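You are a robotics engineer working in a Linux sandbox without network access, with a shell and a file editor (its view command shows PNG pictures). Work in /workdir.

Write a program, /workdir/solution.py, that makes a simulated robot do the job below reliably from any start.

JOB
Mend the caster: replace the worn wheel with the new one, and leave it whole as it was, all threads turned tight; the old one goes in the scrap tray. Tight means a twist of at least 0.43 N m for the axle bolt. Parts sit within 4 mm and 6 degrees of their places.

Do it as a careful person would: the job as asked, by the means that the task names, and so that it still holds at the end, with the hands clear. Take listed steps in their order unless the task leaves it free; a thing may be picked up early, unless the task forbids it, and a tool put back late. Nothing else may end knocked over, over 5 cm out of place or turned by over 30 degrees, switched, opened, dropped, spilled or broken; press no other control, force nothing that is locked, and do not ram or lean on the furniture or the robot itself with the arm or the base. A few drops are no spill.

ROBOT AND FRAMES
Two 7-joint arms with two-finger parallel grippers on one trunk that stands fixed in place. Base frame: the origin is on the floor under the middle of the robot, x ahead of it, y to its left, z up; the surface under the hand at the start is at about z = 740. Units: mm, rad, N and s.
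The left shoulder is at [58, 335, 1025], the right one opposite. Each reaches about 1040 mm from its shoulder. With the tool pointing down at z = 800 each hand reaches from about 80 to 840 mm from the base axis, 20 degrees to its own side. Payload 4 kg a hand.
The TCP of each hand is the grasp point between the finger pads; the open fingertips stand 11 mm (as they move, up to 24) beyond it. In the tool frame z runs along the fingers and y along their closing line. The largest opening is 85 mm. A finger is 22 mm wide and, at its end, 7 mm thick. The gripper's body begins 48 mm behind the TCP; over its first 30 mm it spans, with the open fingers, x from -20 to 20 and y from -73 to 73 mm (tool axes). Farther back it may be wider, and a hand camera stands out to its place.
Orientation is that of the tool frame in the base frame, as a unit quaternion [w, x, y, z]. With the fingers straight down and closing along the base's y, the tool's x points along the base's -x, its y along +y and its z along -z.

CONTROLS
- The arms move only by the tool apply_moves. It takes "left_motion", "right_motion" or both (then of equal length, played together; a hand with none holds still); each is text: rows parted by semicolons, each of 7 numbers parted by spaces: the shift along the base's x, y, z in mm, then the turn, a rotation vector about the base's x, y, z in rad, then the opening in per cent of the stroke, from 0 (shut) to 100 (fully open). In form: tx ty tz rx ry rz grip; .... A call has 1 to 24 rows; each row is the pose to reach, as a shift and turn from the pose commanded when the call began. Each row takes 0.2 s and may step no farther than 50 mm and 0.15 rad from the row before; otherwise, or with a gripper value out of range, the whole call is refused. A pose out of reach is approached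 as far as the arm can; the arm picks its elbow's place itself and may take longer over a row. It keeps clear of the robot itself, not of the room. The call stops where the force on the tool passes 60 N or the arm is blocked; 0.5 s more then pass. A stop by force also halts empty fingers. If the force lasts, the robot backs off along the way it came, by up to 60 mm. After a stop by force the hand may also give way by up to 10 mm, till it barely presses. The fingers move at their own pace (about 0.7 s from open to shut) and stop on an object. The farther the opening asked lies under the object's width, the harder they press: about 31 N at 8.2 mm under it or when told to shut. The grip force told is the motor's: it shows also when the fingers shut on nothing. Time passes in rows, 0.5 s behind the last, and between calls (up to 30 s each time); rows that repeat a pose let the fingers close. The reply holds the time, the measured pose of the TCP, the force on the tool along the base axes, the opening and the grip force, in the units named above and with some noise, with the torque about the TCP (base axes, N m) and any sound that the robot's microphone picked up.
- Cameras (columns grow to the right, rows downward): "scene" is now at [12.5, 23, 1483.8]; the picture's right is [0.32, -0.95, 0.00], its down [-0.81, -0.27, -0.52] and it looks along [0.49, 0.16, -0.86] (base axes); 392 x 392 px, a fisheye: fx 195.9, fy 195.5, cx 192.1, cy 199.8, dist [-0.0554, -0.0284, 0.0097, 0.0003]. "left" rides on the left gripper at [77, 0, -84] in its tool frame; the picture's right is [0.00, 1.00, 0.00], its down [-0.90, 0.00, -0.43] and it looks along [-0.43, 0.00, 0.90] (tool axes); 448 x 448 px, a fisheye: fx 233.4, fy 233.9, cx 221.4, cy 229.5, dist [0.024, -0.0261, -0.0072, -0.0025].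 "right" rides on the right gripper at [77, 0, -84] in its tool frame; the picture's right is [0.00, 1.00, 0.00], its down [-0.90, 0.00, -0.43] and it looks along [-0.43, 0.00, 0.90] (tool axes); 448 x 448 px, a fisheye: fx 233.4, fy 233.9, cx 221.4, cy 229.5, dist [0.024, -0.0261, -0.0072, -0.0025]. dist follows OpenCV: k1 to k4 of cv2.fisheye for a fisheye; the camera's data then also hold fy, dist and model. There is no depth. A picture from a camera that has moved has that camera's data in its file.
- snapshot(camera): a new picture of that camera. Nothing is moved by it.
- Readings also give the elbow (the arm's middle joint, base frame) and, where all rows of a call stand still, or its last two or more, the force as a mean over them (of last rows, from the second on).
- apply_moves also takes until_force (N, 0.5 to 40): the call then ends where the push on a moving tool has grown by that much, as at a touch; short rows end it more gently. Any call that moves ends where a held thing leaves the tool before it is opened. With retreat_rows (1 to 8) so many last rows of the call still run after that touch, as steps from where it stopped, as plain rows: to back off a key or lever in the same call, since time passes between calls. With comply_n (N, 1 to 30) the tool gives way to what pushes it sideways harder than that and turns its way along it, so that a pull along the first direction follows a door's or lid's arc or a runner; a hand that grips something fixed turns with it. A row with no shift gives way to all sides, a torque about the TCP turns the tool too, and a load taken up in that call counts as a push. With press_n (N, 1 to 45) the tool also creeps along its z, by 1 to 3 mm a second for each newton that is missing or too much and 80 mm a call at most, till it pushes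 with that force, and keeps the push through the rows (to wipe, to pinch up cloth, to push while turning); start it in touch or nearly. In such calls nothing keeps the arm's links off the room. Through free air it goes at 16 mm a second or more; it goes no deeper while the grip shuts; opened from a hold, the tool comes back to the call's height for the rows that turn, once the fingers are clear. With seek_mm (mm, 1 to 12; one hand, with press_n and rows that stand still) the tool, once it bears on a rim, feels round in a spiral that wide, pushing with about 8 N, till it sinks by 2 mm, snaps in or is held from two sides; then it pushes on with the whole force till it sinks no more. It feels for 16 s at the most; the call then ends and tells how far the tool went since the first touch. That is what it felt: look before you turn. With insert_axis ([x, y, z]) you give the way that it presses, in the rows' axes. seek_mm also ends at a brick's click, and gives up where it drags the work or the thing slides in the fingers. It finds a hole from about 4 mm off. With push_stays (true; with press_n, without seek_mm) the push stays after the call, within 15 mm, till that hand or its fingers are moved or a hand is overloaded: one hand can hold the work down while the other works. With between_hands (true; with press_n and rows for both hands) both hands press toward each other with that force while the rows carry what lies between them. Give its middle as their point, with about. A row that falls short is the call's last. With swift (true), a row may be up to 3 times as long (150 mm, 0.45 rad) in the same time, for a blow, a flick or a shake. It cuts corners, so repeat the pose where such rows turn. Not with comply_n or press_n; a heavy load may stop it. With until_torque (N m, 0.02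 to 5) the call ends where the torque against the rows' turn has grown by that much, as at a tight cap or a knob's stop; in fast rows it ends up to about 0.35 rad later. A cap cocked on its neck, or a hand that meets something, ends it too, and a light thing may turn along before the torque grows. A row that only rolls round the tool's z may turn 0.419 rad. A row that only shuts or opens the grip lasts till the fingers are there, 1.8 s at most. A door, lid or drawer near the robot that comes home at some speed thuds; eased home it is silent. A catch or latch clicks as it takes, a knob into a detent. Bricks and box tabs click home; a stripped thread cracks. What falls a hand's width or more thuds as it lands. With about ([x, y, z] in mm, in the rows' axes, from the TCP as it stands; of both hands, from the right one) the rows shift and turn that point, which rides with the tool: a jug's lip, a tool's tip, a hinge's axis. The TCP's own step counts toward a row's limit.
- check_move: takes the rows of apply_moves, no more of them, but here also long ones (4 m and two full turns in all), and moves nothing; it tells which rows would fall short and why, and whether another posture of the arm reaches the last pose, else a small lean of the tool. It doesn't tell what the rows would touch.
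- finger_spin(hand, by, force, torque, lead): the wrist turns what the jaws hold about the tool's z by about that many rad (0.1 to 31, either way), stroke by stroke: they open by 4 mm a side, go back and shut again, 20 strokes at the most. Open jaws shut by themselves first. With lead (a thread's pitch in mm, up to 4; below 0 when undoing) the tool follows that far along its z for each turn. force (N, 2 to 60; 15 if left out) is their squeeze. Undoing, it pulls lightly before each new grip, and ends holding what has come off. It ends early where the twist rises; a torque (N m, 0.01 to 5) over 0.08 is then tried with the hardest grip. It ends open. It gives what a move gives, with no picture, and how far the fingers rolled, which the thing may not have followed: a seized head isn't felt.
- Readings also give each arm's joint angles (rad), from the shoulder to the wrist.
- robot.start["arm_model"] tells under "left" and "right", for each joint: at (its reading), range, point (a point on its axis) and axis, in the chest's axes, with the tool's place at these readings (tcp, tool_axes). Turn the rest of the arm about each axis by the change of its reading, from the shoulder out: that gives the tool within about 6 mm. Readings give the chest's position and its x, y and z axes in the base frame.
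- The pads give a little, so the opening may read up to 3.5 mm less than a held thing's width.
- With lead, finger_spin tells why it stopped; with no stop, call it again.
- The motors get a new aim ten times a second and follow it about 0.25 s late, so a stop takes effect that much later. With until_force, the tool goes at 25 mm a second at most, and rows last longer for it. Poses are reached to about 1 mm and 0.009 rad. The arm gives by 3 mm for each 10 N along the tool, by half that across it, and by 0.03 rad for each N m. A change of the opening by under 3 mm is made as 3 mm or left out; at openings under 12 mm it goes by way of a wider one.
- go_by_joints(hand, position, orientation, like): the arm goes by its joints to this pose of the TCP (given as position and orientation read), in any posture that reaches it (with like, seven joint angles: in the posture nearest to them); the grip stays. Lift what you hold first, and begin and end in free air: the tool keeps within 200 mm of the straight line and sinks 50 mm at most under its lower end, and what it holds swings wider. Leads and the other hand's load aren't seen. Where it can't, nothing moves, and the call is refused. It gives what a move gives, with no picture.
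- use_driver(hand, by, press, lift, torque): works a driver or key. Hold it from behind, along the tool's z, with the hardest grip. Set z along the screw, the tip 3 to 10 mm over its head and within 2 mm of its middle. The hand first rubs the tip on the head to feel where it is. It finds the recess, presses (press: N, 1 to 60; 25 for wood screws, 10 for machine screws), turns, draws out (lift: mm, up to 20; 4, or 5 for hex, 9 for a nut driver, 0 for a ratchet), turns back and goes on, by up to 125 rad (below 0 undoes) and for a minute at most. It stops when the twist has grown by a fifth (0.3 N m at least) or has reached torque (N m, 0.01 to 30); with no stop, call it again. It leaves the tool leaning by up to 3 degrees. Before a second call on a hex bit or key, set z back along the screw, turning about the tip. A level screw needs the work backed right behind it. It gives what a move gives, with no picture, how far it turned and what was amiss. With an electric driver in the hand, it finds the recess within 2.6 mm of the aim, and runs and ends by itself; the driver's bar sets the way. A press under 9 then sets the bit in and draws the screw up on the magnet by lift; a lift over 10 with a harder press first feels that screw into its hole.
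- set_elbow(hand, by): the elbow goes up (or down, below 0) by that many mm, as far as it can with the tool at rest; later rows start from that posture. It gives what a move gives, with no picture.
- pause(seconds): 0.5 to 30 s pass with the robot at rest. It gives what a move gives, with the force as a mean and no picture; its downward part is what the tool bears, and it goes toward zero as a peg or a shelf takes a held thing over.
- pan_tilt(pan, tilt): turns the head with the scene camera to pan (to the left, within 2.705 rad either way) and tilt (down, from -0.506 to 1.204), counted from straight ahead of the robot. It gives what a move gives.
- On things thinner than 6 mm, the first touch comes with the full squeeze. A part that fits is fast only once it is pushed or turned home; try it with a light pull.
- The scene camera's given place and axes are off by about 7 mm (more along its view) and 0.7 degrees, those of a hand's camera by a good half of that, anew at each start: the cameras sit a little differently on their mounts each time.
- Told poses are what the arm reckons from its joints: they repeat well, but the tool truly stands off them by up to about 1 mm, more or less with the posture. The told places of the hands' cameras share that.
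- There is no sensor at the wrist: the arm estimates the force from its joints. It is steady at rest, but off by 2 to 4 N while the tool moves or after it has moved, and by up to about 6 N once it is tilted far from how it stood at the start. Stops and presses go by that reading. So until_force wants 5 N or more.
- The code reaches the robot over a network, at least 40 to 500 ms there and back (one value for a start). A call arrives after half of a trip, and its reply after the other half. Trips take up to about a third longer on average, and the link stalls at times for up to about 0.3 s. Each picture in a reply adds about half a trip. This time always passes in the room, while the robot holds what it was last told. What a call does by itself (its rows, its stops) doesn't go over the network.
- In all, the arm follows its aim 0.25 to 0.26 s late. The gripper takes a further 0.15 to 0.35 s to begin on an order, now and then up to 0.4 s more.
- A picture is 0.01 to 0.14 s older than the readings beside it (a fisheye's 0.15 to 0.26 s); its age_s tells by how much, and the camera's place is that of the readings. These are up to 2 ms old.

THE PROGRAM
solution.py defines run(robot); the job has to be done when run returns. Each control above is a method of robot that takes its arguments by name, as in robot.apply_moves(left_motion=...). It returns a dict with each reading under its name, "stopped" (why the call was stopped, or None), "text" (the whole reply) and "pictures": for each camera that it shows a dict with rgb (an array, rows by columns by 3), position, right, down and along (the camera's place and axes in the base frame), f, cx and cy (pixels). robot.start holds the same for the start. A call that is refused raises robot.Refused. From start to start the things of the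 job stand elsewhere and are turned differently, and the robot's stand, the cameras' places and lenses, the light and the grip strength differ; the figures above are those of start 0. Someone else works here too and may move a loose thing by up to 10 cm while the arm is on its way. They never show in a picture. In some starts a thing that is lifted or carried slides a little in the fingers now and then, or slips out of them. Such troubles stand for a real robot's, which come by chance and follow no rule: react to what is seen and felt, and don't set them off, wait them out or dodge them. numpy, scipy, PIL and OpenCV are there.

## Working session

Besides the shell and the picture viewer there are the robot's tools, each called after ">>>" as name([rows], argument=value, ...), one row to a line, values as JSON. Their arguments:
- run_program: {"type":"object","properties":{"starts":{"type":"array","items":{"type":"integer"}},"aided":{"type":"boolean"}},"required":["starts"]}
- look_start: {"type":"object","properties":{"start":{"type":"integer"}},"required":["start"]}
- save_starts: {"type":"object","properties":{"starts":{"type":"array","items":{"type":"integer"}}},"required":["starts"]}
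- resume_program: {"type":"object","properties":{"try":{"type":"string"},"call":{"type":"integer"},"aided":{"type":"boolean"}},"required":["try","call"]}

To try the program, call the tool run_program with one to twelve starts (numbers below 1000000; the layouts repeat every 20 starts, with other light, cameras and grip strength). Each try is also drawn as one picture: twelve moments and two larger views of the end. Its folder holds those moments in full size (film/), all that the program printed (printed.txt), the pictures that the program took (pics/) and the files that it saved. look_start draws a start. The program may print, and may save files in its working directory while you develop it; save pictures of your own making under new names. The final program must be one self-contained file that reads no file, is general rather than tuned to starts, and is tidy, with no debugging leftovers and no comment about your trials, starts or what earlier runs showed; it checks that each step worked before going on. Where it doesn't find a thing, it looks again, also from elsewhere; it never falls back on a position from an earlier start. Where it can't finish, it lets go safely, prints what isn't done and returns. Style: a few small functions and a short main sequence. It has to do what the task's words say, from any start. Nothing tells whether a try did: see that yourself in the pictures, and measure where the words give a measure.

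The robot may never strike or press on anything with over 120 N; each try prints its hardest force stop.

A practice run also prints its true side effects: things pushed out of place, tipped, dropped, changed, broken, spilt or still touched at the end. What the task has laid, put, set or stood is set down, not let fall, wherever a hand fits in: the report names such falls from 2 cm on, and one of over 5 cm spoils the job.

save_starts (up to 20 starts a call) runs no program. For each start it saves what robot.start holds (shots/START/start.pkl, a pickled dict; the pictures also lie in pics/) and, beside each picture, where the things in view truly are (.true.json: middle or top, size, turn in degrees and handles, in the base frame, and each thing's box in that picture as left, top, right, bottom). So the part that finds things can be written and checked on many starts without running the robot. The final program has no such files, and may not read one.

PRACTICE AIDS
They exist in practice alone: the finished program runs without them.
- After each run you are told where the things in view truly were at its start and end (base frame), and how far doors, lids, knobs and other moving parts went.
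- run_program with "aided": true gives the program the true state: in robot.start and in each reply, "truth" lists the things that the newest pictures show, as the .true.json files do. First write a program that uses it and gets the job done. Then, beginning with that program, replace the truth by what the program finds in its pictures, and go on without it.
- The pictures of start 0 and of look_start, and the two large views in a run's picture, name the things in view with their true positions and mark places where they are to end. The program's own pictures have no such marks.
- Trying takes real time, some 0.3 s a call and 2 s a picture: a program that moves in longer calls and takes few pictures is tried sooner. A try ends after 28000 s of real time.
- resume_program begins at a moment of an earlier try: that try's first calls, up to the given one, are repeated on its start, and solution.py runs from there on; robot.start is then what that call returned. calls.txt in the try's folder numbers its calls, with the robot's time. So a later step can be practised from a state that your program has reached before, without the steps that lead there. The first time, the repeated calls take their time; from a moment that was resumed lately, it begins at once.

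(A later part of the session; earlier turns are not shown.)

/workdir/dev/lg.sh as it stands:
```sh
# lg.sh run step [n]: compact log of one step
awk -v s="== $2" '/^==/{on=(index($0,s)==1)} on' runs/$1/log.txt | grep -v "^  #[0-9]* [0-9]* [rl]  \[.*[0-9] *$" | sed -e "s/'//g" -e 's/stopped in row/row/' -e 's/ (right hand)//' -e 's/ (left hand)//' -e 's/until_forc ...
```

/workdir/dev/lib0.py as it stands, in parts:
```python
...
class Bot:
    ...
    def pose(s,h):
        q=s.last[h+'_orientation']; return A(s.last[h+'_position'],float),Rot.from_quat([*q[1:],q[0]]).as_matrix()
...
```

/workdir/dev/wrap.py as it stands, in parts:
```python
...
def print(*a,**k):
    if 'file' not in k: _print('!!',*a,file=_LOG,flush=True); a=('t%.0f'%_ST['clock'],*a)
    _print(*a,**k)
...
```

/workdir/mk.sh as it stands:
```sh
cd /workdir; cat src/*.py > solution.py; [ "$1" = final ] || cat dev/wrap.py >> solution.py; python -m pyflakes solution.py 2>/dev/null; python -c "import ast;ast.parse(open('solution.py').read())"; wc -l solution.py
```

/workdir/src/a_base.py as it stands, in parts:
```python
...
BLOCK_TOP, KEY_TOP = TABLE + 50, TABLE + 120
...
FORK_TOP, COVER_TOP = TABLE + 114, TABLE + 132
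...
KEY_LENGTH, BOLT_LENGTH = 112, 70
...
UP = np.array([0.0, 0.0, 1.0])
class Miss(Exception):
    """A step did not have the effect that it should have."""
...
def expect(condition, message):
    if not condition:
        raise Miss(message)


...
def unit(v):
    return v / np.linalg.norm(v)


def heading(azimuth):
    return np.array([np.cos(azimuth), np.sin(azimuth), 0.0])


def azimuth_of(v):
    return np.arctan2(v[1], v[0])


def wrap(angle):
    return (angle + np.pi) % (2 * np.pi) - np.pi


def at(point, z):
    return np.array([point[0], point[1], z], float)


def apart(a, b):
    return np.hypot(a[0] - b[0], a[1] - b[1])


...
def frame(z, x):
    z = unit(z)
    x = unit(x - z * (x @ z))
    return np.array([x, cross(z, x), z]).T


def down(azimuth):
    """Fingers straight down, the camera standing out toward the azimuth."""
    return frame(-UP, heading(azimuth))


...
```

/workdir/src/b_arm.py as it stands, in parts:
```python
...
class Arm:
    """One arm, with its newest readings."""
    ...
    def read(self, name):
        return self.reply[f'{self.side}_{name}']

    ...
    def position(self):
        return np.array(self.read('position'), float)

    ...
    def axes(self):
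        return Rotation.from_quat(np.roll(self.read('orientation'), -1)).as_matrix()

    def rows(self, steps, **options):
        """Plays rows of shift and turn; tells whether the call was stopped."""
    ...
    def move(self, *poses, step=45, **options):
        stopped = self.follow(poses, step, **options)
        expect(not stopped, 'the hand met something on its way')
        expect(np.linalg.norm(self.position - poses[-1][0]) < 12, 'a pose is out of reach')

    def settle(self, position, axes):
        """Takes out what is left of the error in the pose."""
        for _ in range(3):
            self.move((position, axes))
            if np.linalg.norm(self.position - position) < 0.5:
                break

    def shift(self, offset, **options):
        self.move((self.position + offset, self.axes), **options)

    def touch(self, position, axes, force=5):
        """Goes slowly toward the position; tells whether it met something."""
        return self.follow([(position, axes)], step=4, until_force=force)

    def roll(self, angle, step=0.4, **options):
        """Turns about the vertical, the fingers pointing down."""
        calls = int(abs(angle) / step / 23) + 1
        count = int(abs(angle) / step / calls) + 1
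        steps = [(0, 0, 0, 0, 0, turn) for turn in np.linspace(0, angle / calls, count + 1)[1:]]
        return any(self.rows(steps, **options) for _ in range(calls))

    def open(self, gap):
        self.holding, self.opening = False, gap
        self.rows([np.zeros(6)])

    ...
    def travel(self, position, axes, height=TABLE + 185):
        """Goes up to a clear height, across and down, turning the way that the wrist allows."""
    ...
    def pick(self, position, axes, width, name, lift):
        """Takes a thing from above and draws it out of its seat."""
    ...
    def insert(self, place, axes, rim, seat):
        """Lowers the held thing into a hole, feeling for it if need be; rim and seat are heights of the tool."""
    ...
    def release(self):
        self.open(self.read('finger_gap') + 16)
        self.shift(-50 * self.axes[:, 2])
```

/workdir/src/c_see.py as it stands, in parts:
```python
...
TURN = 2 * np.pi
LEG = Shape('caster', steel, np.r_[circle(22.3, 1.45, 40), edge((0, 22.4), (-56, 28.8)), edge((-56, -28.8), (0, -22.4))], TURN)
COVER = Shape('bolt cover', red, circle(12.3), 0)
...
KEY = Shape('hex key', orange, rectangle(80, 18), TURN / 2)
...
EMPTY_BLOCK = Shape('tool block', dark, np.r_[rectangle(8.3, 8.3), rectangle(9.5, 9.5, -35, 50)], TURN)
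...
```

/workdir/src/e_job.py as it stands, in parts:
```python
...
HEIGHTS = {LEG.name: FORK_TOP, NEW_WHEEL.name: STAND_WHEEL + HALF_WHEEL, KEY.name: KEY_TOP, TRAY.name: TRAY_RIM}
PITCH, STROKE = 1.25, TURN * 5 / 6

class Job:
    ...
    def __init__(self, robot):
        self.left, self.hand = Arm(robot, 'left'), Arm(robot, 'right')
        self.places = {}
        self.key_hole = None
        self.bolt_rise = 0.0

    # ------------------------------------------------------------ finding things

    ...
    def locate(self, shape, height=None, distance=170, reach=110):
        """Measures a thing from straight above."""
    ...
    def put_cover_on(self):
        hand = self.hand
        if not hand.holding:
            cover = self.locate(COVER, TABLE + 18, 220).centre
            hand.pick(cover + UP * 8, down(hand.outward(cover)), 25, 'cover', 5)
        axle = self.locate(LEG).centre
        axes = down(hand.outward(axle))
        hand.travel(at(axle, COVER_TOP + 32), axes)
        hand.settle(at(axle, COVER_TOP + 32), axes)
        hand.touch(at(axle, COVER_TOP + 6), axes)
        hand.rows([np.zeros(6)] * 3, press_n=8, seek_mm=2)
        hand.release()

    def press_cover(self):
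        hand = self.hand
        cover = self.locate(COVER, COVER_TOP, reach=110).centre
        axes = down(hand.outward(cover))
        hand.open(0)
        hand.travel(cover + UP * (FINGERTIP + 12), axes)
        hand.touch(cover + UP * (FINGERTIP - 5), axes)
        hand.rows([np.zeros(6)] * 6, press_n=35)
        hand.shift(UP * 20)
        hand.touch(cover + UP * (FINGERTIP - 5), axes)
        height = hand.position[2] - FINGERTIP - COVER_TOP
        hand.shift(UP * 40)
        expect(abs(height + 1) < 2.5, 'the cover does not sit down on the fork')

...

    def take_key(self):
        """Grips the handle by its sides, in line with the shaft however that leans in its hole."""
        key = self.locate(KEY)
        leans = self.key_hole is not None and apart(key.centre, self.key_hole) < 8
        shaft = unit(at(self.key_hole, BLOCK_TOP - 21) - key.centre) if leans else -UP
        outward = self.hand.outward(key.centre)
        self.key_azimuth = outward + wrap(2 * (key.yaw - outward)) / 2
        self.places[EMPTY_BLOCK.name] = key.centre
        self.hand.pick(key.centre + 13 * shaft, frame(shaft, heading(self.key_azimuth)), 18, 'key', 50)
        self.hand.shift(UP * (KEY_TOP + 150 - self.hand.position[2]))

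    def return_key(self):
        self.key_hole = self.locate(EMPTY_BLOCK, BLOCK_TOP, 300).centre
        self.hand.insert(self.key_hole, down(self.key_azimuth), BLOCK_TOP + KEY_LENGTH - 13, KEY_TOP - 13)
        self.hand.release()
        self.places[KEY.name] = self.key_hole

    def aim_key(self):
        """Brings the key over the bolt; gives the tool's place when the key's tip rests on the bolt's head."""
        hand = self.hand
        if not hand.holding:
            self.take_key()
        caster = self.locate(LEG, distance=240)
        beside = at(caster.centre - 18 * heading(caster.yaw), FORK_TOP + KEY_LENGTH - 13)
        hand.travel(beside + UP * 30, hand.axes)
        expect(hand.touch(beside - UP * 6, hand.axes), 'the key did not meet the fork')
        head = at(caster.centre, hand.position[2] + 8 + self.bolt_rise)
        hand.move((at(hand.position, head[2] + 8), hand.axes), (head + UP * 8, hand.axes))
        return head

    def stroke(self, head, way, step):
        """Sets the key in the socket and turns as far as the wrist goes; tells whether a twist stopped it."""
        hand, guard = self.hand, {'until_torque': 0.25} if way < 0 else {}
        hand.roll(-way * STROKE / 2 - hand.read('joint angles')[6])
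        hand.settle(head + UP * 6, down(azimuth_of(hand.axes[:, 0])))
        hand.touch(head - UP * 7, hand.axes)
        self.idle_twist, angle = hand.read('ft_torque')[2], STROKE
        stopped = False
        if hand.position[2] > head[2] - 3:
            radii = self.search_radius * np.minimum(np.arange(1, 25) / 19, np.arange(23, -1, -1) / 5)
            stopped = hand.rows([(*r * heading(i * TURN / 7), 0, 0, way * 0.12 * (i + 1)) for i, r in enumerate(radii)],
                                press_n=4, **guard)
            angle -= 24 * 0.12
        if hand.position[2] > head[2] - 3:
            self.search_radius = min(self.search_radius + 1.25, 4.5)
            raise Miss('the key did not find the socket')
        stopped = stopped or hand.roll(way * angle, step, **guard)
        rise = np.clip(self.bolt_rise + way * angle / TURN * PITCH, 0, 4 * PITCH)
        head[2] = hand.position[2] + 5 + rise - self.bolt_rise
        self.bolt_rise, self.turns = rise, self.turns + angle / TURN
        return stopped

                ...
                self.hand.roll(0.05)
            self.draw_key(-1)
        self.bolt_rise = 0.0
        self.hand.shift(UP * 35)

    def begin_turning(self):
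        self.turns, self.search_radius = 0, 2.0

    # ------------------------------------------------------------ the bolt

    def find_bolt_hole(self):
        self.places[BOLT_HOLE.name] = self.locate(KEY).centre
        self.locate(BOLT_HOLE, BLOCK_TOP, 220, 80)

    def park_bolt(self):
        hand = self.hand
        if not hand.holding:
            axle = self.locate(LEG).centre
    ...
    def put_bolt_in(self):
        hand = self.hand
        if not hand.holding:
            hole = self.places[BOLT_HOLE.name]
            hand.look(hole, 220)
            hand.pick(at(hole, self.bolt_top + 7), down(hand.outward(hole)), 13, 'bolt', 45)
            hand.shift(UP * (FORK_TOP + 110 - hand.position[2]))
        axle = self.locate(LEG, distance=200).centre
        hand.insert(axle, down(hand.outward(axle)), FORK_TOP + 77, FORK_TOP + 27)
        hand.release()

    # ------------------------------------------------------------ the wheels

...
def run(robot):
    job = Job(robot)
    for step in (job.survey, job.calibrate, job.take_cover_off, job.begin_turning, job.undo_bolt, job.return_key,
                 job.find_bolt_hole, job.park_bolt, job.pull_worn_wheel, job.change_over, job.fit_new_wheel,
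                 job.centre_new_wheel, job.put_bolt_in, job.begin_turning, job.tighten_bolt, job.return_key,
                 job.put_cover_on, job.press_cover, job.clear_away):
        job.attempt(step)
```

View /workdir/runs/032_start2/film.png

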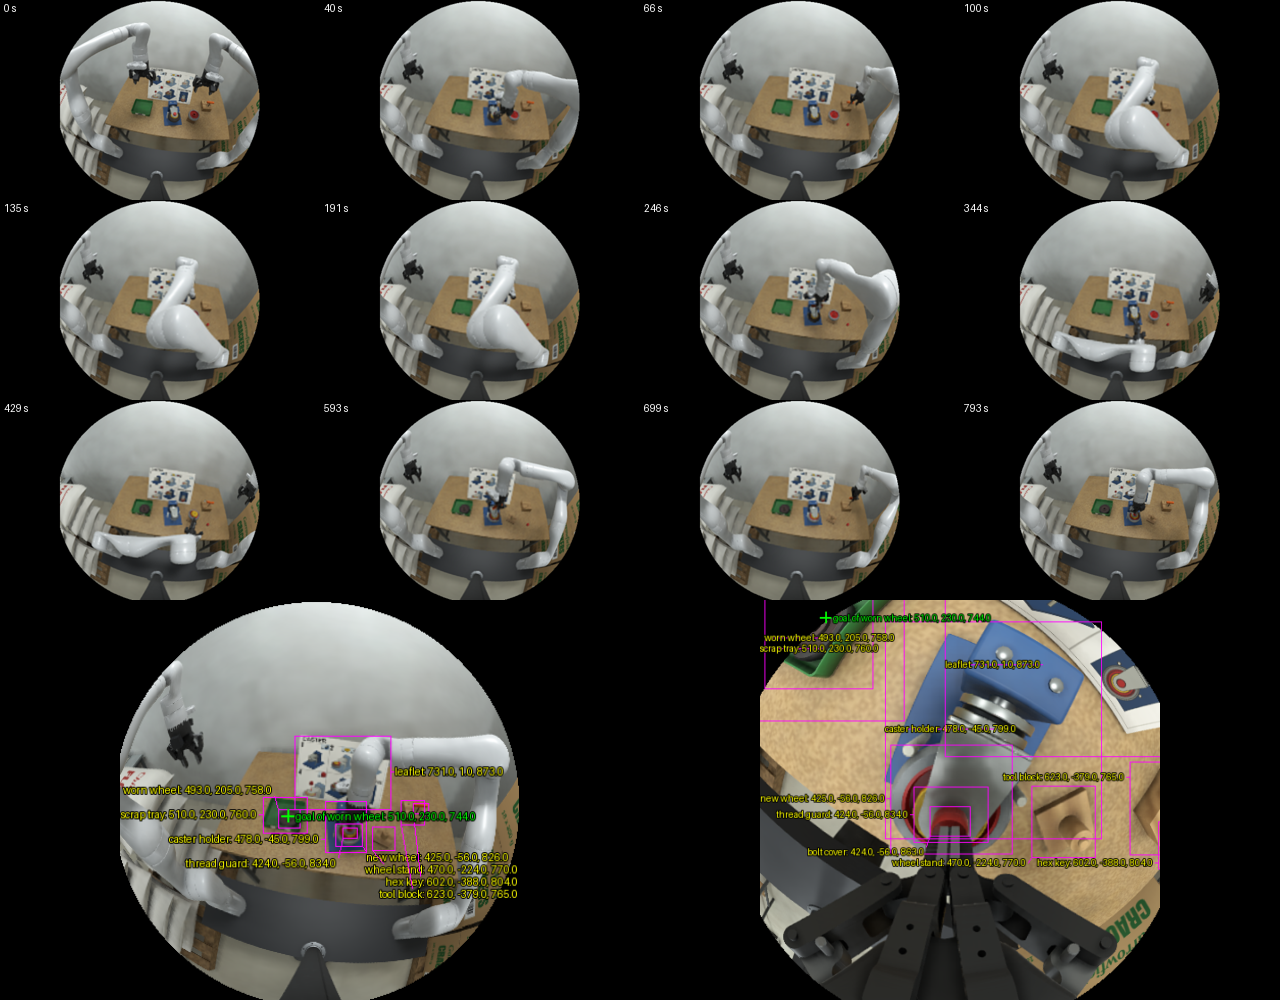

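```bash
cd /workdir && cat > dev/lg.py <<'E'
import sys,re
# lg.py run from_step [to_step] [-a]: compact log
a=[x for x in sys.argv[1:] if x[0]!='-']; every='-a' in sys.argv; truth='-t' in sys.argv
L=open(f'/workdir/runs/{a[0]}/log.txt').read().split('\n'); on=False
for l in L:
    if a[1].isdigit():
        m=re.match(r'  #(\d+)',l)
        if m: on=int(a[1])<=int(m.group(1))<=int(a[2])
    elif l.startswith('=='):
        if len(a)>2: on=(on or l.startswith('== '+a[1])) and not l.startswith('== '+a[2])
        else: on=l.startswith('== '+a[1])
    if not on: continue
    if ' snap ' in l and not truth: continue
    if re.match(r'  #\d+ \d+ [rl]  .*q7 \S+\s*$',l) and not every: continue
    l=l.replace("'",'').replace('stopped in row','row').replace('until_force','uf').replace('until_torque','ut')
    l=re.sub(r' \((right|left) hand\)','',l); l=re.sub(r': the force on the tool changed.*',' F',l); l=re.sub(r': the torque grew.*',' T',l)
    print(re.sub(' +',' ',l).strip()[:230])
E
python dev/lg.py 032_start2 return_key begin_turning; python dev/lg.py 032_start2 put_cover_on
```

```text
== return_key 251
see tool block [602.2 -390.5 790.0] y273 g-1.0 m0.84 s1.00
#142 269 r [602.1 -390.6 846.1] F[-1 0 0] tz0.12 gap17.6 q7 -1.31 {uf: 5}
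== find_bolt_hole 271
see hex key [602.1 -390.9 860.0] y93 g-0.2 m0.99 s0.90
see hole for the bolt [650.4 -353.5 790.0] y91 g-0.8 m0.91 s1.00
see hole for the bolt [650.2 -353.1 790.0] y90 g-0.9 m0.95 s1.00
== park_bolt 281
see caster [423.7 -56.8 854.0] y191 g0.8 m0.94 s1.00
#160 292 r [423.1 -57.2 879.5] F[-0 -0 -2] tz0.16 gap30.4 q7 -0.26 {uf: 8}
#162 294 r [423.7 -56.7 898.8] F[-2 -1 -4] tz-0.12 gap12.8 q7 -0.25 {uf: 10}
see hole for the bolt [650.4 -353.0 790.0] y90 g-0.8 m0.97 s1.00
#171 308 r [649.7 -352.7 831.6] F[1 2 1] tz0.01 gap12.8 q7 -0.11 {uf: 5} row 16 F
== pull_worn_wheel 310
see scrap tray [509.5 228.9 780.0] y90 g-0.6 m1.00 s1.00
see scrap tray [509.3 228.9 780.0] y90 g-0.5 m1.00 s1.00
see new wheel [469.1 -225.3 823.0] y-0 g-0.1 m1.00 s1.00
see caster [423.9 -56.8 854.0] y191 g0.8 m0.95 s1.00
#186 330 r go_by_joints [379.9 -468.9 1175.5] F[-2 1 -2] tz0.03 gap28.8 q7 0.02
#188 337 l go_by_joints [331.1 -81.5 975.8] F[2 5 -0] tz-0.26 gap46.4 q7 2.02
#193 344 l [370.1 -70.1 825.2] F[0 3 -1] tz-0.21 gap46.4 q7 1.81 {uf: 8}
#195 351 l [286.5 -88.6 825.9] F[1 3 -2] tz-0.16 gap26.0 q7 1.85 {uf: 10}
== change_over 351
== move_guard 351
see thread guard [340.8 -75.1 848.0] y0 g1.1 m0.99 s0.96
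#203 363 r [340.5 -74.1 860.8] F[-1 -0 -1] tz0.10 gap74.4 q7 -0.74 {uf: 8}
#205 367 r [341.4 -74.5 885.3] F[-1 0 -2] tz-0.08 gap56.0 q7 -0.72 {uf: 10}
see new wheel [469.0 -225.3 823.0] y0 g-0.1 m1.00 s1.00
#214 378 r [468.2 -224.9 844.1] F[-1 2 -1] tz-0.05 gap56.0 q7 -0.23 {uf: 5} row 11 F
== scrap_worn_wheel 380
#217 383 r go_by_joints [379.8 -469.0 1175.1] F[1 -1 -2] tz-0.07 gap72.8 q7 0.01
#219 391 l [481.1 188.8 822.2] F[1 1 -2] tz0.12 gap26.0 q7 2.04 {uf: 5} row 12 F
#223 404 l go_by_joints [379.9 468.9 1175.4] F[-0 -1 -2] tz-0.07 gap84.8 q7 0.01
== fit_new_wheel 404
see caster [423.5 -57.1 854.0] y192 g0.7 m0.88 s1.00
see thread guard [468.2 -225.2 831.0] y0 g-0.1 m1.00 s1.00
#230 414 r go_by_joints [379.7 -468.7 1175.4] F[-0 1 -1] tz-0.07 gap72.8 q7 0.01
#232 422 l go_by_joints [374.1 -209.1 978.5] F[-1 2 -2] tz-0.13 gap46.0 q7 -1.06
#235 427 l [413.2 -214.9 813.6] F[-2 2 -2] tz-0.09 gap46.0 q7 -1.29 {uf: 8}
#240 436 l [302.7 -86.2 832.1] F[-1 3 -3] tz-0.21 gap26.4 q7 -1.30 {uf: 8}
#243 442 l [369.5 -72.1 827.6] F[-2 4 -1] tz-0.35 gap26.4 q7 -1.33 {uf: 6} row 18 F
#248 453 l go_by_joints [379.9 468.3 1175.3] F[0 -1 -2] tz-0.08 gap45.6 q7 0.01
== centre_new_wheel 453
see caster [423.7 -56.8 854.0] y191 g0.8 m0.86 s0.93
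see thread guard [423.1 -57.3 848.0] y-0 g-0.5 m0.59 s0.62
== put_bolt_in 460
#261 470 r [650.2 -352.3 826.2] F[0 -1 -2] tz0.14 gap30.8 q7 -0.11 {uf: 8}
#263 475 r [650.6 -352.8 872.4] F[-2 -0 -1] tz-0.02 gap12.4 q7 -0.10 {uf: 10}
see caster [423.7 -56.9 854.0] y191 g0.9 m0.87 s0.91
#272 488 r [423.2 -57.1 879.0] F[-1 0 -1] tz0.23 gap12.4 q7 -0.26 {uf: 5}
== return_key 691
see tool block [602.0 -390.4 790.0] y273 g-1.0 m0.84 s1.00
#413 705 r [602.2 -390.9 847.1] F[-2 -0 1] tz-0.06 gap17.6 q7 -1.59 {uf: 5}
== put_cover_on 707
see bolt cover [424.0 -383.6 758.0] y0 g-0.6 m1.00 s1.00
#424 719 r [423.9 -383.3 764.8] F[-2 1 -0] tz-0.05 gap43.2 q7 -0.59 {uf: 8}
#426 722 r [423.6 -383.8 770.9] F[-0 0 -2] tz-0.14 gap24.8 q7 -0.59 {uf: 10}
see caster [423.4 -56.7 854.0] y192 g0.9 m0.85 s0.95
#434 732 r [423.7 -56.3 887.0] F[-0 -1 -1] tz0.08 gap24.8 q7 -0.51 {uf: 5} row 7 F
#435 740 r [422.7 -56.5 880.0] F[1 0 -1] tz-0.04 gap24.8 q7 -0.52 {press_n: 8, seek_mm: 2} row 3: it sank and bears again, or is held from two sides; the com
== press_cover 742
see bolt cover [337.0 -290.4 872.0] y-0 g-0.3 m0.02 s0.04
see bolt cover [423.9 -56.8 872.0] y0 g-0.1 m0.98 s0.97
see bolt cover [422.9 -56.8 872.0] y0 g-0.4 m1.00 s1.00
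#449 759 r [423.3 -57.0 895.8] F[-1 -0 0] tz0.06 gap0.0 q7 -0.57 {uf: 5} row 5 F
#450 761 r [423.3 -57.1 894.5] F[-7 -6 35] tz0.07 gap0.0 q7 -0.58 {press_n: 35} heard=snap
!! press_cover: a pose is out of reach
see bolt cover [423.2 -57.2 872.0] y0 g-0.5 m1.00 s1.00
#458 770 r [423.0 -57.1 894.5] F[-0 -0 -0] tz0.16 gap0.0 q7 -0.57 {uf: 5} row 5 F
#459 772 r [422.8 -57.0 894.2] F[-6 -7 34] tz0.17 gap0.0 q7 -0.57 {press_n: 35}
!! press_cover: a pose is out of reach
see bolt cover [423.2 -57.4 872.0] y0 g-0.5 m1.00 s1.00
#467 780 r [423.1 -57.3 894.7] F[-0 -0 -1] tz-0.09 gap0.0 q7 -0.56 {uf: 5} row 5 F
#468 782 r [422.9 -57.2 894.3] F[-7 -8 36] tz-0.06 gap0.0 q7 -0.56 {press_n: 35}
!! press_cover: a pose is out of reach
see bolt cover [423.1 -57.3 872.0] y0 g-0.5 m1.00 s1.00
#476 791 r [422.7 -57.9 894.6] F[-2 -1 -2] tz-0.02 gap0.0 q7 -0.55 {uf: 5} row 5 F
#477 792 r [422.6 -57.9 894.2] F[-9 -9 35] tz0.02 gap0.0 q7 -0.56 {press_n: 35}
!! press_cover: a pose is out of reach
!! ~~~~^^^^^^^^^
File "solution.py", line 170, in shift
self.move((self.position + offset, self.axes), **options)
~~~~~~~~~^^^^^^^^^^^^^^^^^^^^^^^^^^^^^^^^^^^^^^^^^^^^^^^^
File "solution.py", line 160, in move
expect(np.linalg.norm(self.position - poses[-1][0]) < 12, a pose is out of reach)
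~~~~~~^^^^^^^^^^^^^^^^^^^^^^^^^^^^^^^^^^^^^^^^^^^^^^^^^^^^^^^^^^^^^^^^^^^^^^^^^^^^^
File "solution.py", line 37, in expect
raise Miss(message)
<run_path>.Miss: a pose is out of reach

!! end

== put_cover_on 707
see bolt cover [424.0 -383.6 758.0] y0 g-0.6 m1.00 s1.00
#424 719 r [423.9 -383.3 764.8] F[-2 1 -0] tz-0.05 gap43.2 q7 -0.59 {uf: 8}
#426 722 r [423.6 -383.8 770.9] F[-0 0 -2] tz-0.14 gap24.8 q7 -0.59 {uf: 10}
see caster [423.4 -56.7 854.0] y192 g0.9 m0.85 s0.95
#434 732 r [423.7 -56.3 887.0] F[-0 -1 -1] tz0.08 gap24.8 q7 -0.51 {uf: 5} row 7 F
#435 740 r [422.7 -56.5 880.0] F[1 0 -1] tz-0.04 gap24.8 q7 -0.52 {press_n: 8, seek_mm: 2} row 3: it sank and bears again, or is held from two sides; the com
```

```bash
cd /workdir && sed -n 389,393p runs/032_start2/calls.txt; cat > dev/x1.py <<'E'
def run(robot):
    h=Arm(robot,'right'); h.opening=0; h.rows([np.zeros(6)]); out=[]
    for i in range(24):
        h.roll(-0.04); r=h.reply
        s='%d:%.2f/%.1f%s'%(i,h.read('ft_torque')[2],h.read('finger_gap'),r.get('heard',''))
        if i%4==3:
            t={t['name']:t for t in robot.snapshot(camera='right')['truth']}; s+='(H%.0f K%.0f)'%(t['caster holder']['yaw'],t['hex key']['yaw'])
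        out.append(s)
    print(' '.join(out))
E
cat src/a_base.py src/b_arm.py dev/x1.py > solution.py
```

```text
389 672.8 s apply_moves
390 677.0 s apply_moves
391 679.2 s apply_moves
392 680.0 s apply_moves
393 680.8 s apply_moves
```

>>> resume_program(try="runs/032_start2", call=391, aided=true)

```text
start 2: the program ran to its end; ended at 700 s after 31 calls; force stops 0; side effects: caster key is still touched; picture: runs/033_start2/film.png
truly, at the start (base frame, mm): caster holder middle [478.0, -44.0, 799.0], turned -78.0 degrees; new wheel middle [470.0, -224.0, 809.0], turned -114.0 degrees; thread guard middle [424.0, -55.0, 834.0], turned -78.0 degrees; bolt cover middle [424.0, -55.0, 863.0], turned -78.0 degrees; worn wheel middle [424.0, -55.0, 826.0], turned -78.0 degrees; scrap tray top [510.0, 230.0, 744.0], turned -90.0 degrees; wheel stand middle [470.0, -224.0, 770.0], turned -114.0 degrees; scrap tray middle [510.0, 230.0, 760.0], turned -90.0 degrees; hex key middle [603.0, -390.0, 804.0], turned -87.0 degrees
truly, at the end (base frame, mm): caster holder middle [482.0, -50.0, 799.0], turned -88.0 degrees; new wheel middle [428.0, -52.0, 826.0], turned -99.0 degrees; thread guard middle [427.0, -52.0, 834.0], turned -64.0 degrees; axle bolt middle [427.0, -52.0, 827.0], turned -19.0 degrees; bolt cover middle [425.0, -383.0, 749.0], turned -124.0 degrees; worn wheel middle [493.0, 205.0, 758.0], turned -37.0 degrees; scrap tray top [510.0, 230.0, 744.0], turned -90.0 degrees; hex key middle [426.0, -53.0, 914.0], turned -27.0 degrees; wheel stand middle [470.0, -224.0, 770.0], turned -114.0 degrees; leaflet middle [731.0, 1.0, 873.0], turned -91.0 degrees; scrap tray middle [510.0, 230.0, 760.0], turned -90.0 degrees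; tool block middle [623.0, -379.0, 765.0], turned -87.0 degrees
0:-0.17/17.6 1:0.27/17.6 2:0.42/17.6 3:0.47/17.6(H-78 K-4) 4:0.52/17.6 5:0.61/18.0 6:0.67/18.0 7:0.66/18.0(H-78 K-13) 8:0.75/18.0 9:0.95/18.0 10:0.93/19.2 11:0.97/20.0(H-78 K-16) 12:0.96/20.8 13:1.01/22.0 14:1.14/22.8 15:1.16/24.0(H-78 K-17) 16:1.30/25.2 17:1.40/26.4 18:1.52/27.6 19:1.75/28.4(H-79 K-18) 20:1.76/28.8 21:1.62/28.8 22:1.34/28.8 23:1.54/28.8(H-88 K-27)
```

```bash
cd /workdir && python - <<'E'
s=open('src/b_arm.py').read()
a=s.index("    def settle(self"); b=s.index("    def shift(self")
s=s[:a]+'''    def settle(self, position, axes):
        """Takes out what is left of the error in the pose."""
        for _ in range(2):
            if np.linalg.norm(self.position - position) > 0.7:
                self.move((position, axes))

'''+s[b:]
a=s.index("        calls = int(abs(angle)"); b=s.index("    def open(self")
s=s[:a]+'''        turns = np.linspace(0, angle, int(abs(angle) / step) + 2)[1:]
        return self.rows([(0, 0, 0, 0, 0, turn) for turn in turns], **options)

'''+s[b:]
open('src/b_arm.py','w').write(s)
s=open('src/e_job.py').read()
a=s.index("    def take_key(self"); b=s.index("    # ------------------------------------------------------------ the bolt\n")
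s=s[:a]+'''    def take_key(self):
        """Grips the handle by its sides, in line with the shaft however that leans in its hole."""
        key = self.locate(KEY)
        leans = self.key_hole is not None and apart(key.centre, self.key_hole) < 8
        shaft = unit(at(self.key_hole, BLOCK_TOP - 21) - key.centre) if leans else -UP
        outward = self.hand.outward(key.centre)
        self.key_azimuth = outward + wrap(2 * (key.yaw - outward)) / 2
        self.places[EMPTY_BLOCK.name] = key.centre
        self.key_tip = KEY_LENGTH - KEY_GRIP
        self.hand.pick(key.centre + KEY_GRIP * shaft, frame(shaft, heading(self.key_azimuth)), 18, 'key', 45)
        self.hand.shift(UP * (KEY_TOP + 145 - self.hand.position[2]))

    def return_key(self):
        self.key_hole = self.locate(EMPTY_BLOCK, BLOCK_TOP, 300).centre
        self.hand.insert(self.key_hole, down(self.key_azimuth), BLOCK_TOP + self.key_tip, KEY_TOP - KEY_GRIP)
        self.hand.release()
        self.places[KEY.name] = self.key_hole

    def aim_key(self):
        """Brings the key over the bolt; gives the tool's place when the key's tip rests on the bolt's head."""
        hand = self.hand
        if not hand.holding:
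            self.take_key()
        caster = self.locate(LEG, distance=240)
        beside = at(caster.centre - 18 * heading(caster.yaw), FORK_TOP)
        hand.travel(beside + UP * (self.key_tip + 22), hand.axes)
        expect(hand.touch(beside + UP * (self.key_tip - 6), hand.axes), 'the key did not meet the fork')
        self.key_tip = hand.position[2] - FORK_TOP
        if self.key_tip > KEY_LENGTH - KEY_GRIP + 15:
            hand.shift(UP * 35)
            self.return_key()
            return self.aim_key()
        head = at(caster.centre, hand.position[2] + 8 + self.bolt_rise)
        hand.move((at(hand.position, head[2] + 8), hand.axes), (head + UP * 8, hand.axes))
        return head

    def stroke(self, head, way, radius):
        """Sets the key in the socket and turns as far as the wrist goes; tells whether it found the socket."""
        hand, guard = self.hand, {'until_torque': 0.3} if way < 0 else {}
        hand.roll(wrap(hand.outward(head) - azimuth_of(hand.axes[:, 0])) - way * STROKE / 2)
        hand.settle(head + UP * 6, hand.axes)
        hand.touch(head - UP * 7, hand.axes)
        idle, angle, stopped = hand.read('ft_torque')[2], STROKE, False
        if hand.position[2] > head[2] - 3:
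            radii = radius * np.minimum(np.arange(1, 25) / 19, np.arange(23, -1, -1) / 5)
            stopped = hand.rows([(*r * heading(i * TURN / 7), 0, 0, way * 0.12 * (i + 1)) for i, r in enumerate(radii)],
                                press_n=4, **guard)
            angle -= 24 * 0.12
        seated = hand.position[2] < head[2] - 3
        if seated:
            if stopped or hand.roll(way * angle, 0.22 if guard else 0.38, **guard):
                self.tight = self.twist_home(idle)
            rise = np.clip(self.bolt_rise + way * angle / TURN * PITCH, 0, 4 * PITCH)
            head[2] = hand.position[2] + 5 + rise - self.bolt_rise
            self.bolt_rise, self.turns = rise, self.turns + angle / TURN
        self.draw_key(way)
        return seated

    def twist_home(self, idle):
        """Turns on in small steps, reading the twist at rest; tells whether it has stayed high."""
        twists = [0.0]
        while len(twists) < 20 and np.mean(twists[-2:]) < 0.78:
            self.hand.roll(-0.04)
            twists.append(self.hand.read('ft_torque')[2] - idle)
        self.hand.roll(0.1)
        return np.mean(twists[-2:]) >= 0.78

    def draw_key(self, way):
        """Takes the twist off the key, which would hold it in the socket, and lifts it out."""
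        clear = self.hand.position + UP * 12
        for _ in range(4):
            self.hand.roll(-way * 0.05)
            if not self.hand.touch(clear, self.hand.axes, 7):
                return
        raise Miss('the key sticks in the socket')

    def turn_bolt(self, way, done):
        """Strokes till done; after a miss of the socket it looks and feels anew, and searches wider."""
        radius = 2.0
        for _ in range(12):
            head, before = self.aim_key(), self.turns
            while not done() and self.stroke(head, way, radius):
                expect(self.turns < 10, 'the bolt does not get tight')
            self.hand.shift(UP * 30)
            if done():
                return
            radius = 2.0 if self.turns > before else min(radius + 1.25, 4.5)
        raise Miss('the key does not find the socket')

    def undo_bolt(self):
        self.turn_bolt(1, lambda: self.turns > 4.1)

    def tighten_bolt(self):
        self.turn_bolt(-1, lambda: self.tight)

'''+s[b:]
s=s.replace("PITCH, STROKE = 1.25, TURN * 5 / 6","PITCH, STROKE, KEY_GRIP = 1.25, TURN * 5 / 6, 17")
s=s.replace("        self.bolt_rise = 0.0\n\n","        self.bolt_rise, self.turns, self.tight = 0.0, 0.0, False\n\n",1)
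s=s.replace("job.begin_turning, ","")
s=s.replace("""FORK_TOP + 77, FORK_TOP + 27)
        hand.release()
""","""FORK_TOP + 77, FORK_TOP + 27)
        hand.release()
        self.turns = 0.0
""")
s=s.replace("""        hand.rows([np.zeros(6)] * 3, press_n=8, seek_mm=2)
        hand.release()
""","""        hand.rows([np.zeros(6)] * 3, press_n=8, seek_mm=2)
        hand.release()
        self.places[COVER.name] = axle
""")
s=s.replace("""press_n=35)
        hand.shift(UP * 20)""","""press_n=42)
        hand.rows([(0, 0, 30, 0, 0, 0)])""")
s=s.replace("abs(height + 1) < 2.5","height < 0.6")
open('src/e_job.py','w').write(s)
E
sh mk.sh
```

```text
852 solution.py
```

>>> run_program(starts=[0,1,4,11,18,20], aided=true)

```text
start 0: the program ran to its end; ended at 902 s after 514 calls; force stops 0; side effects: none; picture: runs/034_start0/film.png
truly, at the start (base frame, mm): caster holder middle [491.0, 82.0, 799.0], turned -90.0 degrees; new wheel middle [459.0, -175.0, 809.0], turned -93.0 degrees; thread guard middle [436.0, 83.0, 834.0], turned -90.0 degrees; bolt cover middle [436.0, 83.0, 863.0], turned -90.0 degrees; worn wheel middle [436.0, 83.0, 826.0], turned -90.0 degrees; scrap tray top [460.0, 330.0, 744.0], turned -90.0 degrees; scrap tray middle [460.0, 330.0, 760.0], turned -90.0 degrees; wheel stand middle [459.0, -175.0, 770.0], turned -93.0 degrees; hex key middle [517.0, -359.0, 804.0], turned -65.0 degrees
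truly, at the end (base frame, mm): caster holder middle [490.0, 81.0, 799.0], turned -90.0 degrees; new wheel middle [436.0, 81.0, 826.0], turned -48.0 degrees; thread guard middle [436.0, 81.0, 834.0], turned -68.0 degrees; bolt cover middle [435.0, 81.0, 863.0], turned -98.0 degrees; worn wheel middle [448.0, 299.0, 758.0], turned -61.0 degrees; scrap tray top [459.0, 326.0, 744.0], turned -90.0 degrees; hex key middle [516.0, -356.0, 804.0], turned -66.0 degrees
t610 centre_new_wheel: the guard is not in the fork
t616 centre_new_wheel: the guard is not in the fork
t621 centre_new_wheel: the guard is not in the fork
t902 end

start 1: the program ran to its end; ended at 231 s after 119 calls; force stops 0; side effects: caster key is still touched; picture: runs/034_start1/film.png
truly, at the start (base frame, mm): caster holder middle [416.0, 11.0, 799.0], turned -92.0 degrees; new wheel middle [485.0, -185.0, 809.0], turned -89.0 degrees; thread guard middle [361.0, 13.0, 834.0], turned -92.0 degrees; bolt cover middle [361.0, 13.0, 863.0], turned -92.0 degrees; worn wheel middle [361.0, 13.0, 826.0], turned -92.0 degrees; scrap tray top [460.0, 280.0, 744.0], turned -90.0 degrees; scrap tray middle [460.0, 280.0, 760.0], turned -90.0 degrees; hex key middle [474.0, -333.0, 804.0], turned -114.0 degrees; wheel stand middle [485.0, -185.0, 770.0], turned -89.0 degrees; tool block middle [496.0, -332.0, 765.0], turned -114.0 degrees; leaflet middle [719.0, -10.0, 873.0], turned -73.0 degrees
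truly, at the end (base frame, mm): caster holder middle [416.0, 11.0, 799.0], turned -92.0 degrees; new wheel middle [485.0, -185.0, 809.0], turned -89.0 degrees; thread guard middle [361.0, 13.0, 834.0], turned -92.0 degrees; bolt cover middle [336.0, -160.0, 749.0], turned -112.0 degrees; worn wheel middle [361.0, 13.0, 826.0], turned -92.0 degrees; scrap tray top [460.0, 280.0, 744.0], turned -90.0 degrees; hex key middle [377.0, -161.0, 972.0], turned 98.0 degrees; wheel stand middle [485.0, -185.0, 770.0], turned -89.0 degrees; tool block middle [496.0, -332.0, 765.0], turned -114.0 degrees; leaflet middle [719.0, -10.0, 873.0], turned -73.0 degrees
t230 return_key: a pose is out of reach
t231 ~~~~^^^^^^^^^
  File "solution.py", line 169, in shift
    self.move((self.position + offset, self.axes), **options)
    ~~~~~~~~~^^^^^^^^^^^^^^^^^^^^^^^^^^^^^^^^^^^^^^^^^^^^^^^^
  File "solution.py", line 160, in move
    expect(np.linalg.norm(self.position - poses[-1][0]) < 12, 'a pose is out of reach')
    ~~~~~~^^^^^^^^^^^^^^^^^^^^^^^^^^^^^^^^^^^^^^^^^^^^^^^^^^^^^^^^^^^^^^^^^^^^^^^^^^^^^
  File "solution.py", line 37, in expect
    raise Miss(message)
<run_path>.Miss: a pose is out of reach

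t231 end

start 4: the program ran to its end; ended at 214 s after 102 calls; force stops 0; side effects: caster key is still touched; picture: runs/034_start4/film.png
truly, at the start (base frame, mm): caster holder middle [470.0, 69.0, 799.0], turned -64.0 degrees; new wheel middle [300.0, -121.0, 809.0], turned -105.0 degrees; thread guard middle [421.0, 45.0, 834.0], turned -64.0 degrees; bolt cover middle [421.0, 45.0, 863.0], turned -64.0 degrees; worn wheel middle [421.0, 45.0, 826.0], turned -64.0 degrees; scrap tray top [410.0, 280.0, 744.0], turned -90.0 degrees; wheel stand middle [300.0, -121.0, 770.0], turned -105.0 degrees; hex key middle [437.0, -368.0, 804.0], turned -110.0 degrees; scrap tray middle [410.0, 280.0, 760.0], turned -90.0 degrees; leaflet middle [730.0, 14.0, 873.0], turned -85.0 degrees; tool block middle [459.0, -366.0, 765.0], turned -110.0 degrees
truly, at the end (base frame, mm): caster holder middle [470.0, 69.0, 799.0], turned -64.0 degrees; new wheel middle [300.0, -121.0, 809.0], turned -105.0 degrees; thread guard middle [421.0, 45.0, 834.0], turned -64.0 degrees; bolt cover middle [432.0, -164.0, 749.0], turned -86.0 degrees; worn wheel middle [421.0, 45.0, 826.0], turned -64.0 degrees; scrap tray top [410.0, 280.0, 744.0], turned -90.0 degrees; hex key middle [387.0, -163.0, 975.0], turned 96.0 degrees; wheel stand middle [300.0, -121.0, 770.0], turned -105.0 degrees; tool block middle [459.0, -366.0, 765.0], turned -110.0 degrees; leaflet middle [730.0, 14.0, 873.0], turned -85.0 degrees
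t213 return_key: a pose is out of reach
t214 ~~~~^^^^^^^^^
  File "solution.py", line 169, in shift
    self.move((self.position + offset, self.axes), **options)
    ~~~~~~~~~^^^^^^^^^^^^^^^^^^^^^^^^^^^^^^^^^^^^^^^^^^^^^^^^
  File "solution.py", line 160, in move
    expect(np.linalg.norm(self.position - poses[-1][0]) < 12, 'a pose is out of reach')
    ~~~~~~^^^^^^^^^^^^^^^^^^^^^^^^^^^^^^^^^^^^^^^^^^^^^^^^^^^^^^^^^^^^^^^^^^^^^^^^^^^^^
  File "solution.py", line 37, in expect
    raise Miss(message)
<run_path>.Miss: a pose is out of reach

t214 end

start 11: the program ran to its end; ended at 695 s after 362 calls; force stops 0; side effects: none; picture: runs/034_start11/film.png
truly, at the start (base frame, mm): caster holder middle [615.0, 74.0, 799.0], turned -113.0 degrees; new wheel middle [518.0, -154.0, 809.0], turned -89.0 degrees; thread guard middle [565.0, 96.0, 834.0], turned -113.0 degrees; bolt cover middle [565.0, 96.0, 863.0], turned -113.0 degrees; worn wheel middle [565.0, 96.0, 826.0], turned -113.0 degrees; scrap tray top [560.0, 330.0, 744.0], turned -90.0 degrees; hex key middle [671.0, -189.0, 804.0], turned -126.0 degrees; wheel stand middle [518.0, -154.0, 770.0], turned -89.0 degrees; scrap tray middle [560.0, 330.0, 760.0], turned -90.0 degrees; tool block middle [693.0, -192.0, 765.0], turned -126.0 degrees
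truly, at the end (base frame, mm): caster holder middle [615.0, 74.0, 799.0], turned -113.0 degrees; new wheel middle [565.0, 95.0, 826.0], turned -60.0 degrees; thread guard middle [564.0, 95.0, 834.0], turned -86.0 degrees; bolt cover middle [564.0, 95.0, 863.0], turned -115.0 degrees; worn wheel middle [548.0, 304.0, 758.0], turned -72.0 degrees; scrap tray top [560.0, 329.0, 744.0], turned -90.0 degrees
t695 end

start 18: the program ran to its end; ended at 287 s after 157 calls; force stops 0; side effects: none; picture: runs/034_start18/film.png
truly, at the start (base frame, mm): caster holder middle [657.0, -58.0, 799.0], turned -75.0 degrees; new wheel middle [712.0, -235.0, 809.0], turned -104.0 degrees; thread guard middle [604.0, -73.0, 834.0], turned -75.0 degrees; bolt cover middle [604.0, -73.0, 863.0], turned -75.0 degrees; worn wheel middle [604.0, -73.0, 826.0], turned -75.0 degrees; scrap tray top [610.0, 180.0, 744.0], turned -90.0 degrees; hex key middle [716.0, -411.0, 804.0], turned -92.0 degrees; scrap tray middle [610.0, 180.0, 760.0], turned -90.0 degrees; wheel stand middle [712.0, -235.0, 770.0], turned -104.0 degrees
truly, at the end (base frame, mm): caster holder middle [657.0, -58.0, 799.0], turned -74.0 degrees; new wheel middle [712.0, -235.0, 809.0], turned -104.0 degrees; thread guard middle [604.0, -73.0, 834.0], turned -74.0 degrees; axle bolt middle [765.0, -378.0, 783.0], turned -157.0 degrees; bolt cover middle [593.0, -251.0, 749.0], turned -92.0 degrees; worn wheel middle [604.0, -73.0, 826.0], turned -74.0 degrees; scrap tray top [610.0, 180.0, 744.0], turned -90.0 degrees; hex key middle [716.0, -409.0, 804.0], turned -93.0 degrees; tool block middle [736.0, -402.0, 765.0], turned -92.0 degrees; wheel stand middle [712.0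, -235.0, 770.0], turned -104.0 degrees
t286 pull_worn_wheel: a pose is out of reach
t287 ~~~~^^^^^^^^^
  File "solution.py", line 169, in shift
    self.move((self.position + offset, self.axes), **options)
    ~~~~~~~~~^^^^^^^^^^^^^^^^^^^^^^^^^^^^^^^^^^^^^^^^^^^^^^^^
  File "solution.py", line 160, in move
    expect(np.linalg.norm(self.position - poses[-1][0]) < 12, 'a pose is out of reach')
    ~~~~~~^^^^^^^^^^^^^^^^^^^^^^^^^^^^^^^^^^^^^^^^^^^^^^^^^^^^^^^^^^^^^^^^^^^^^^^^^^^^^
  File "solution.py", line 37, in expect
    raise Miss(message)
<run_path>.Miss: a pose is out of reach

t287 end

start 20: the program ran to its end; ended at 667 s after 344 calls; force stops 0; side effects: none; picture: runs/034_start20/film.png
truly, at the start (base frame, mm): caster holder middle [491.0, 83.0, 799.0], turned -90.0 degrees; new wheel middle [459.0, -175.0, 809.0], turned -93.0 degrees; thread guard middle [436.0, 83.0, 834.0], turned -90.0 degrees; bolt cover middle [436.0, 83.0, 863.0], turned -90.0 degrees; worn wheel middle [436.0, 83.0, 826.0], turned -90.0 degrees; scrap tray top [460.0, 330.0, 744.0], turned -90.0 degrees; scrap tray middle [460.0, 330.0, 760.0], turned -90.0 degrees; wheel stand middle [459.0, -175.0, 770.0], turned -93.0 degrees; hex key middle [517.0, -358.0, 804.0], turned -65.0 degrees; tool block middle [531.0, -341.0, 765.0], turned -65.0 degrees; leaflet middle [759.0, 27.0, 873.0], turned -98.0 degrees
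truly, at the end (base frame, mm): caster holder middle [491.0, 83.0, 799.0], turned -90.0 degrees; new wheel middle [437.0, 84.0, 826.0], turned -50.0 degrees; thread guard middle [436.0, 84.0, 834.0], turned -68.0 degrees; bolt cover middle [436.0, 83.0, 863.0], turned -81.0 degrees; worn wheel middle [450.0, 301.0, 758.0], turned -61.0 degrees; scrap tray top [459.0, 329.0, 744.0], turned -90.0 degrees; hex key middle [517.0, -360.0, 804.0], turned -66.0 degrees
t609 put_cover_on: the fingers did not get hold of the cover
t667 end
```

```bash
cd /workdir; for s in 1 4 18; do echo S$s; tail -n 100 runs/034_start$s/log.txt | grep -B5 -m1 '^!!' | cut -c1-260; done; python dev/lg.py 034_start0 centre | head -8;  python dev/lg.py 034_start20 put_cover_on | head -12; python dev/lg.py 034_start20 take_cover_off | tail -2
```

```text
S1
  #115 225 r  [361.9 12.9 959.9] F[0 -2 5] tz-0.18 gap17.5 q7 1.71   
  #116 226 r  [361.8 12.5 971.4] F[-2 -2 -1] tz-0.21 gap17.5 q7 1.71 {'until_force': 7}  
  #117 227 r  [361.8 12.3 1001.4] F[1 -2 -1] tz0.00 gap17.5 q7 1.75   
== return_key 227
  #118 230 r  [378.9 -162.1 1004.9] F[1 -1 2] tz0.02 gap17.5 q7 3.06   
!! return_key: a pose is out of reach
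S4
  #98 208 r  [421.7 44.3 956.7] F[-2 -0 1] tz-0.08 gap17.6 q7 1.90   
  #99 209 r  [421.2 44.8 967.5] F[-1 -1 -2] tz0.00 gap17.6 q7 1.90 {'until_force': 7}  
  #100 210 r  [420.6 44.7 997.7] F[1 -0 -2] tz0.02 gap17.6 q7 1.93   
== return_key 210
  #101 213 r  [389.9 -164.1 1004.8] F[-1 0 -1] tz0.00 gap17.6 q7 3.06   
!! return_key: a pose is out of reach
S18
  #153 281 r  [766.0 -378.4 831.3] F[-1 1 4] tz0.08 gap12.7 q7 -0.07 {'until_force': 5}  
  #154 284 r  [767.2 -379.5 833.0] F[-1 0 1] tz0.05 gap28.3 q7 -0.06   
  #155 284 r  [766.2 -378.9 878.2] F[-1 -1 -1] tz-0.12 gap28.3 q7 -0.04   
== pull_worn_wheel 284
  #156 286 r  [764.9 -379.5 921.6] F[-1 -0 -0] tz0.09 gap28.3 q7 -0.00   
!! pull_worn_wheel: a pose is out of reach
== centre_new_wheel 603
see caster [437.5 81.0 854.0] y180 g0.2 m0.87 s1.00
see thread guard [438.6 80.0 848.0] y-0 g-1.3 m0.23 s0.54
!! centre_new_wheel: the guard is not in the fork
see caster [437.2 80.9 854.0] y179 g0.2 m0.88 s0.91
see thread guard [438.7 79.8 848.0] y0 g-1.1 m0.24 s0.60
!! centre_new_wheel: the guard is not in the fork
see caster [437.3 80.8 854.0] y180 g0.2 m0.86 s1.00
== put_cover_on 597
see bolt cover [344.5 -72.1 758.0] y0 g-0.2 m1.00 s1.00
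#312 608 r [344.4 -72.5 766.1] F[-1 0 -0] tz-0.06 gap43.0 q7 -0.57 {uf: 8}
!! put_cover_on: the fingers did not get hold of the cover
see bolt cover [402.0 -101.6 758.0] y-0 g0.1 m1.00 s0.96
see bolt cover [403.5 -101.9 758.0] y0 g-0.3 m1.00 s1.00
#323 622 r [403.3 -101.7 765.7] F[-1 1 0] tz0.04 gap43.0 q7 -0.51 {uf: 8}
#325 624 r [403.6 -102.2 770.5] F[-1 1 -1] tz-0.15 gap24.8 q7 -0.50 {uf: 10}
see caster [435.8 83.3 854.0] y179 g0.5 m0.89 s0.97
#330 631 r [435.9 82.6 887.2] F[-1 1 1] tz-0.05 gap24.8 q7 -0.34 {uf: 5} row 6 F
#331 649 r [436.7 83.5 880.1] F[-4 2 6] tz-0.08 gap24.8 q7 -0.33 {press_n: 8, seek_mm: 2}
#32 54 r [435.8 83.5 895.6] F[-2 -1 -1] tz-0.15 gap24.8 q7 0.24 {uf: 10} heard=pop
#34 59 r [343.9 -72.2 766.5] F[-1 -0 1] tz-0.07 gap24.8 q7 0.45 {uf: 5} row 8 F
```

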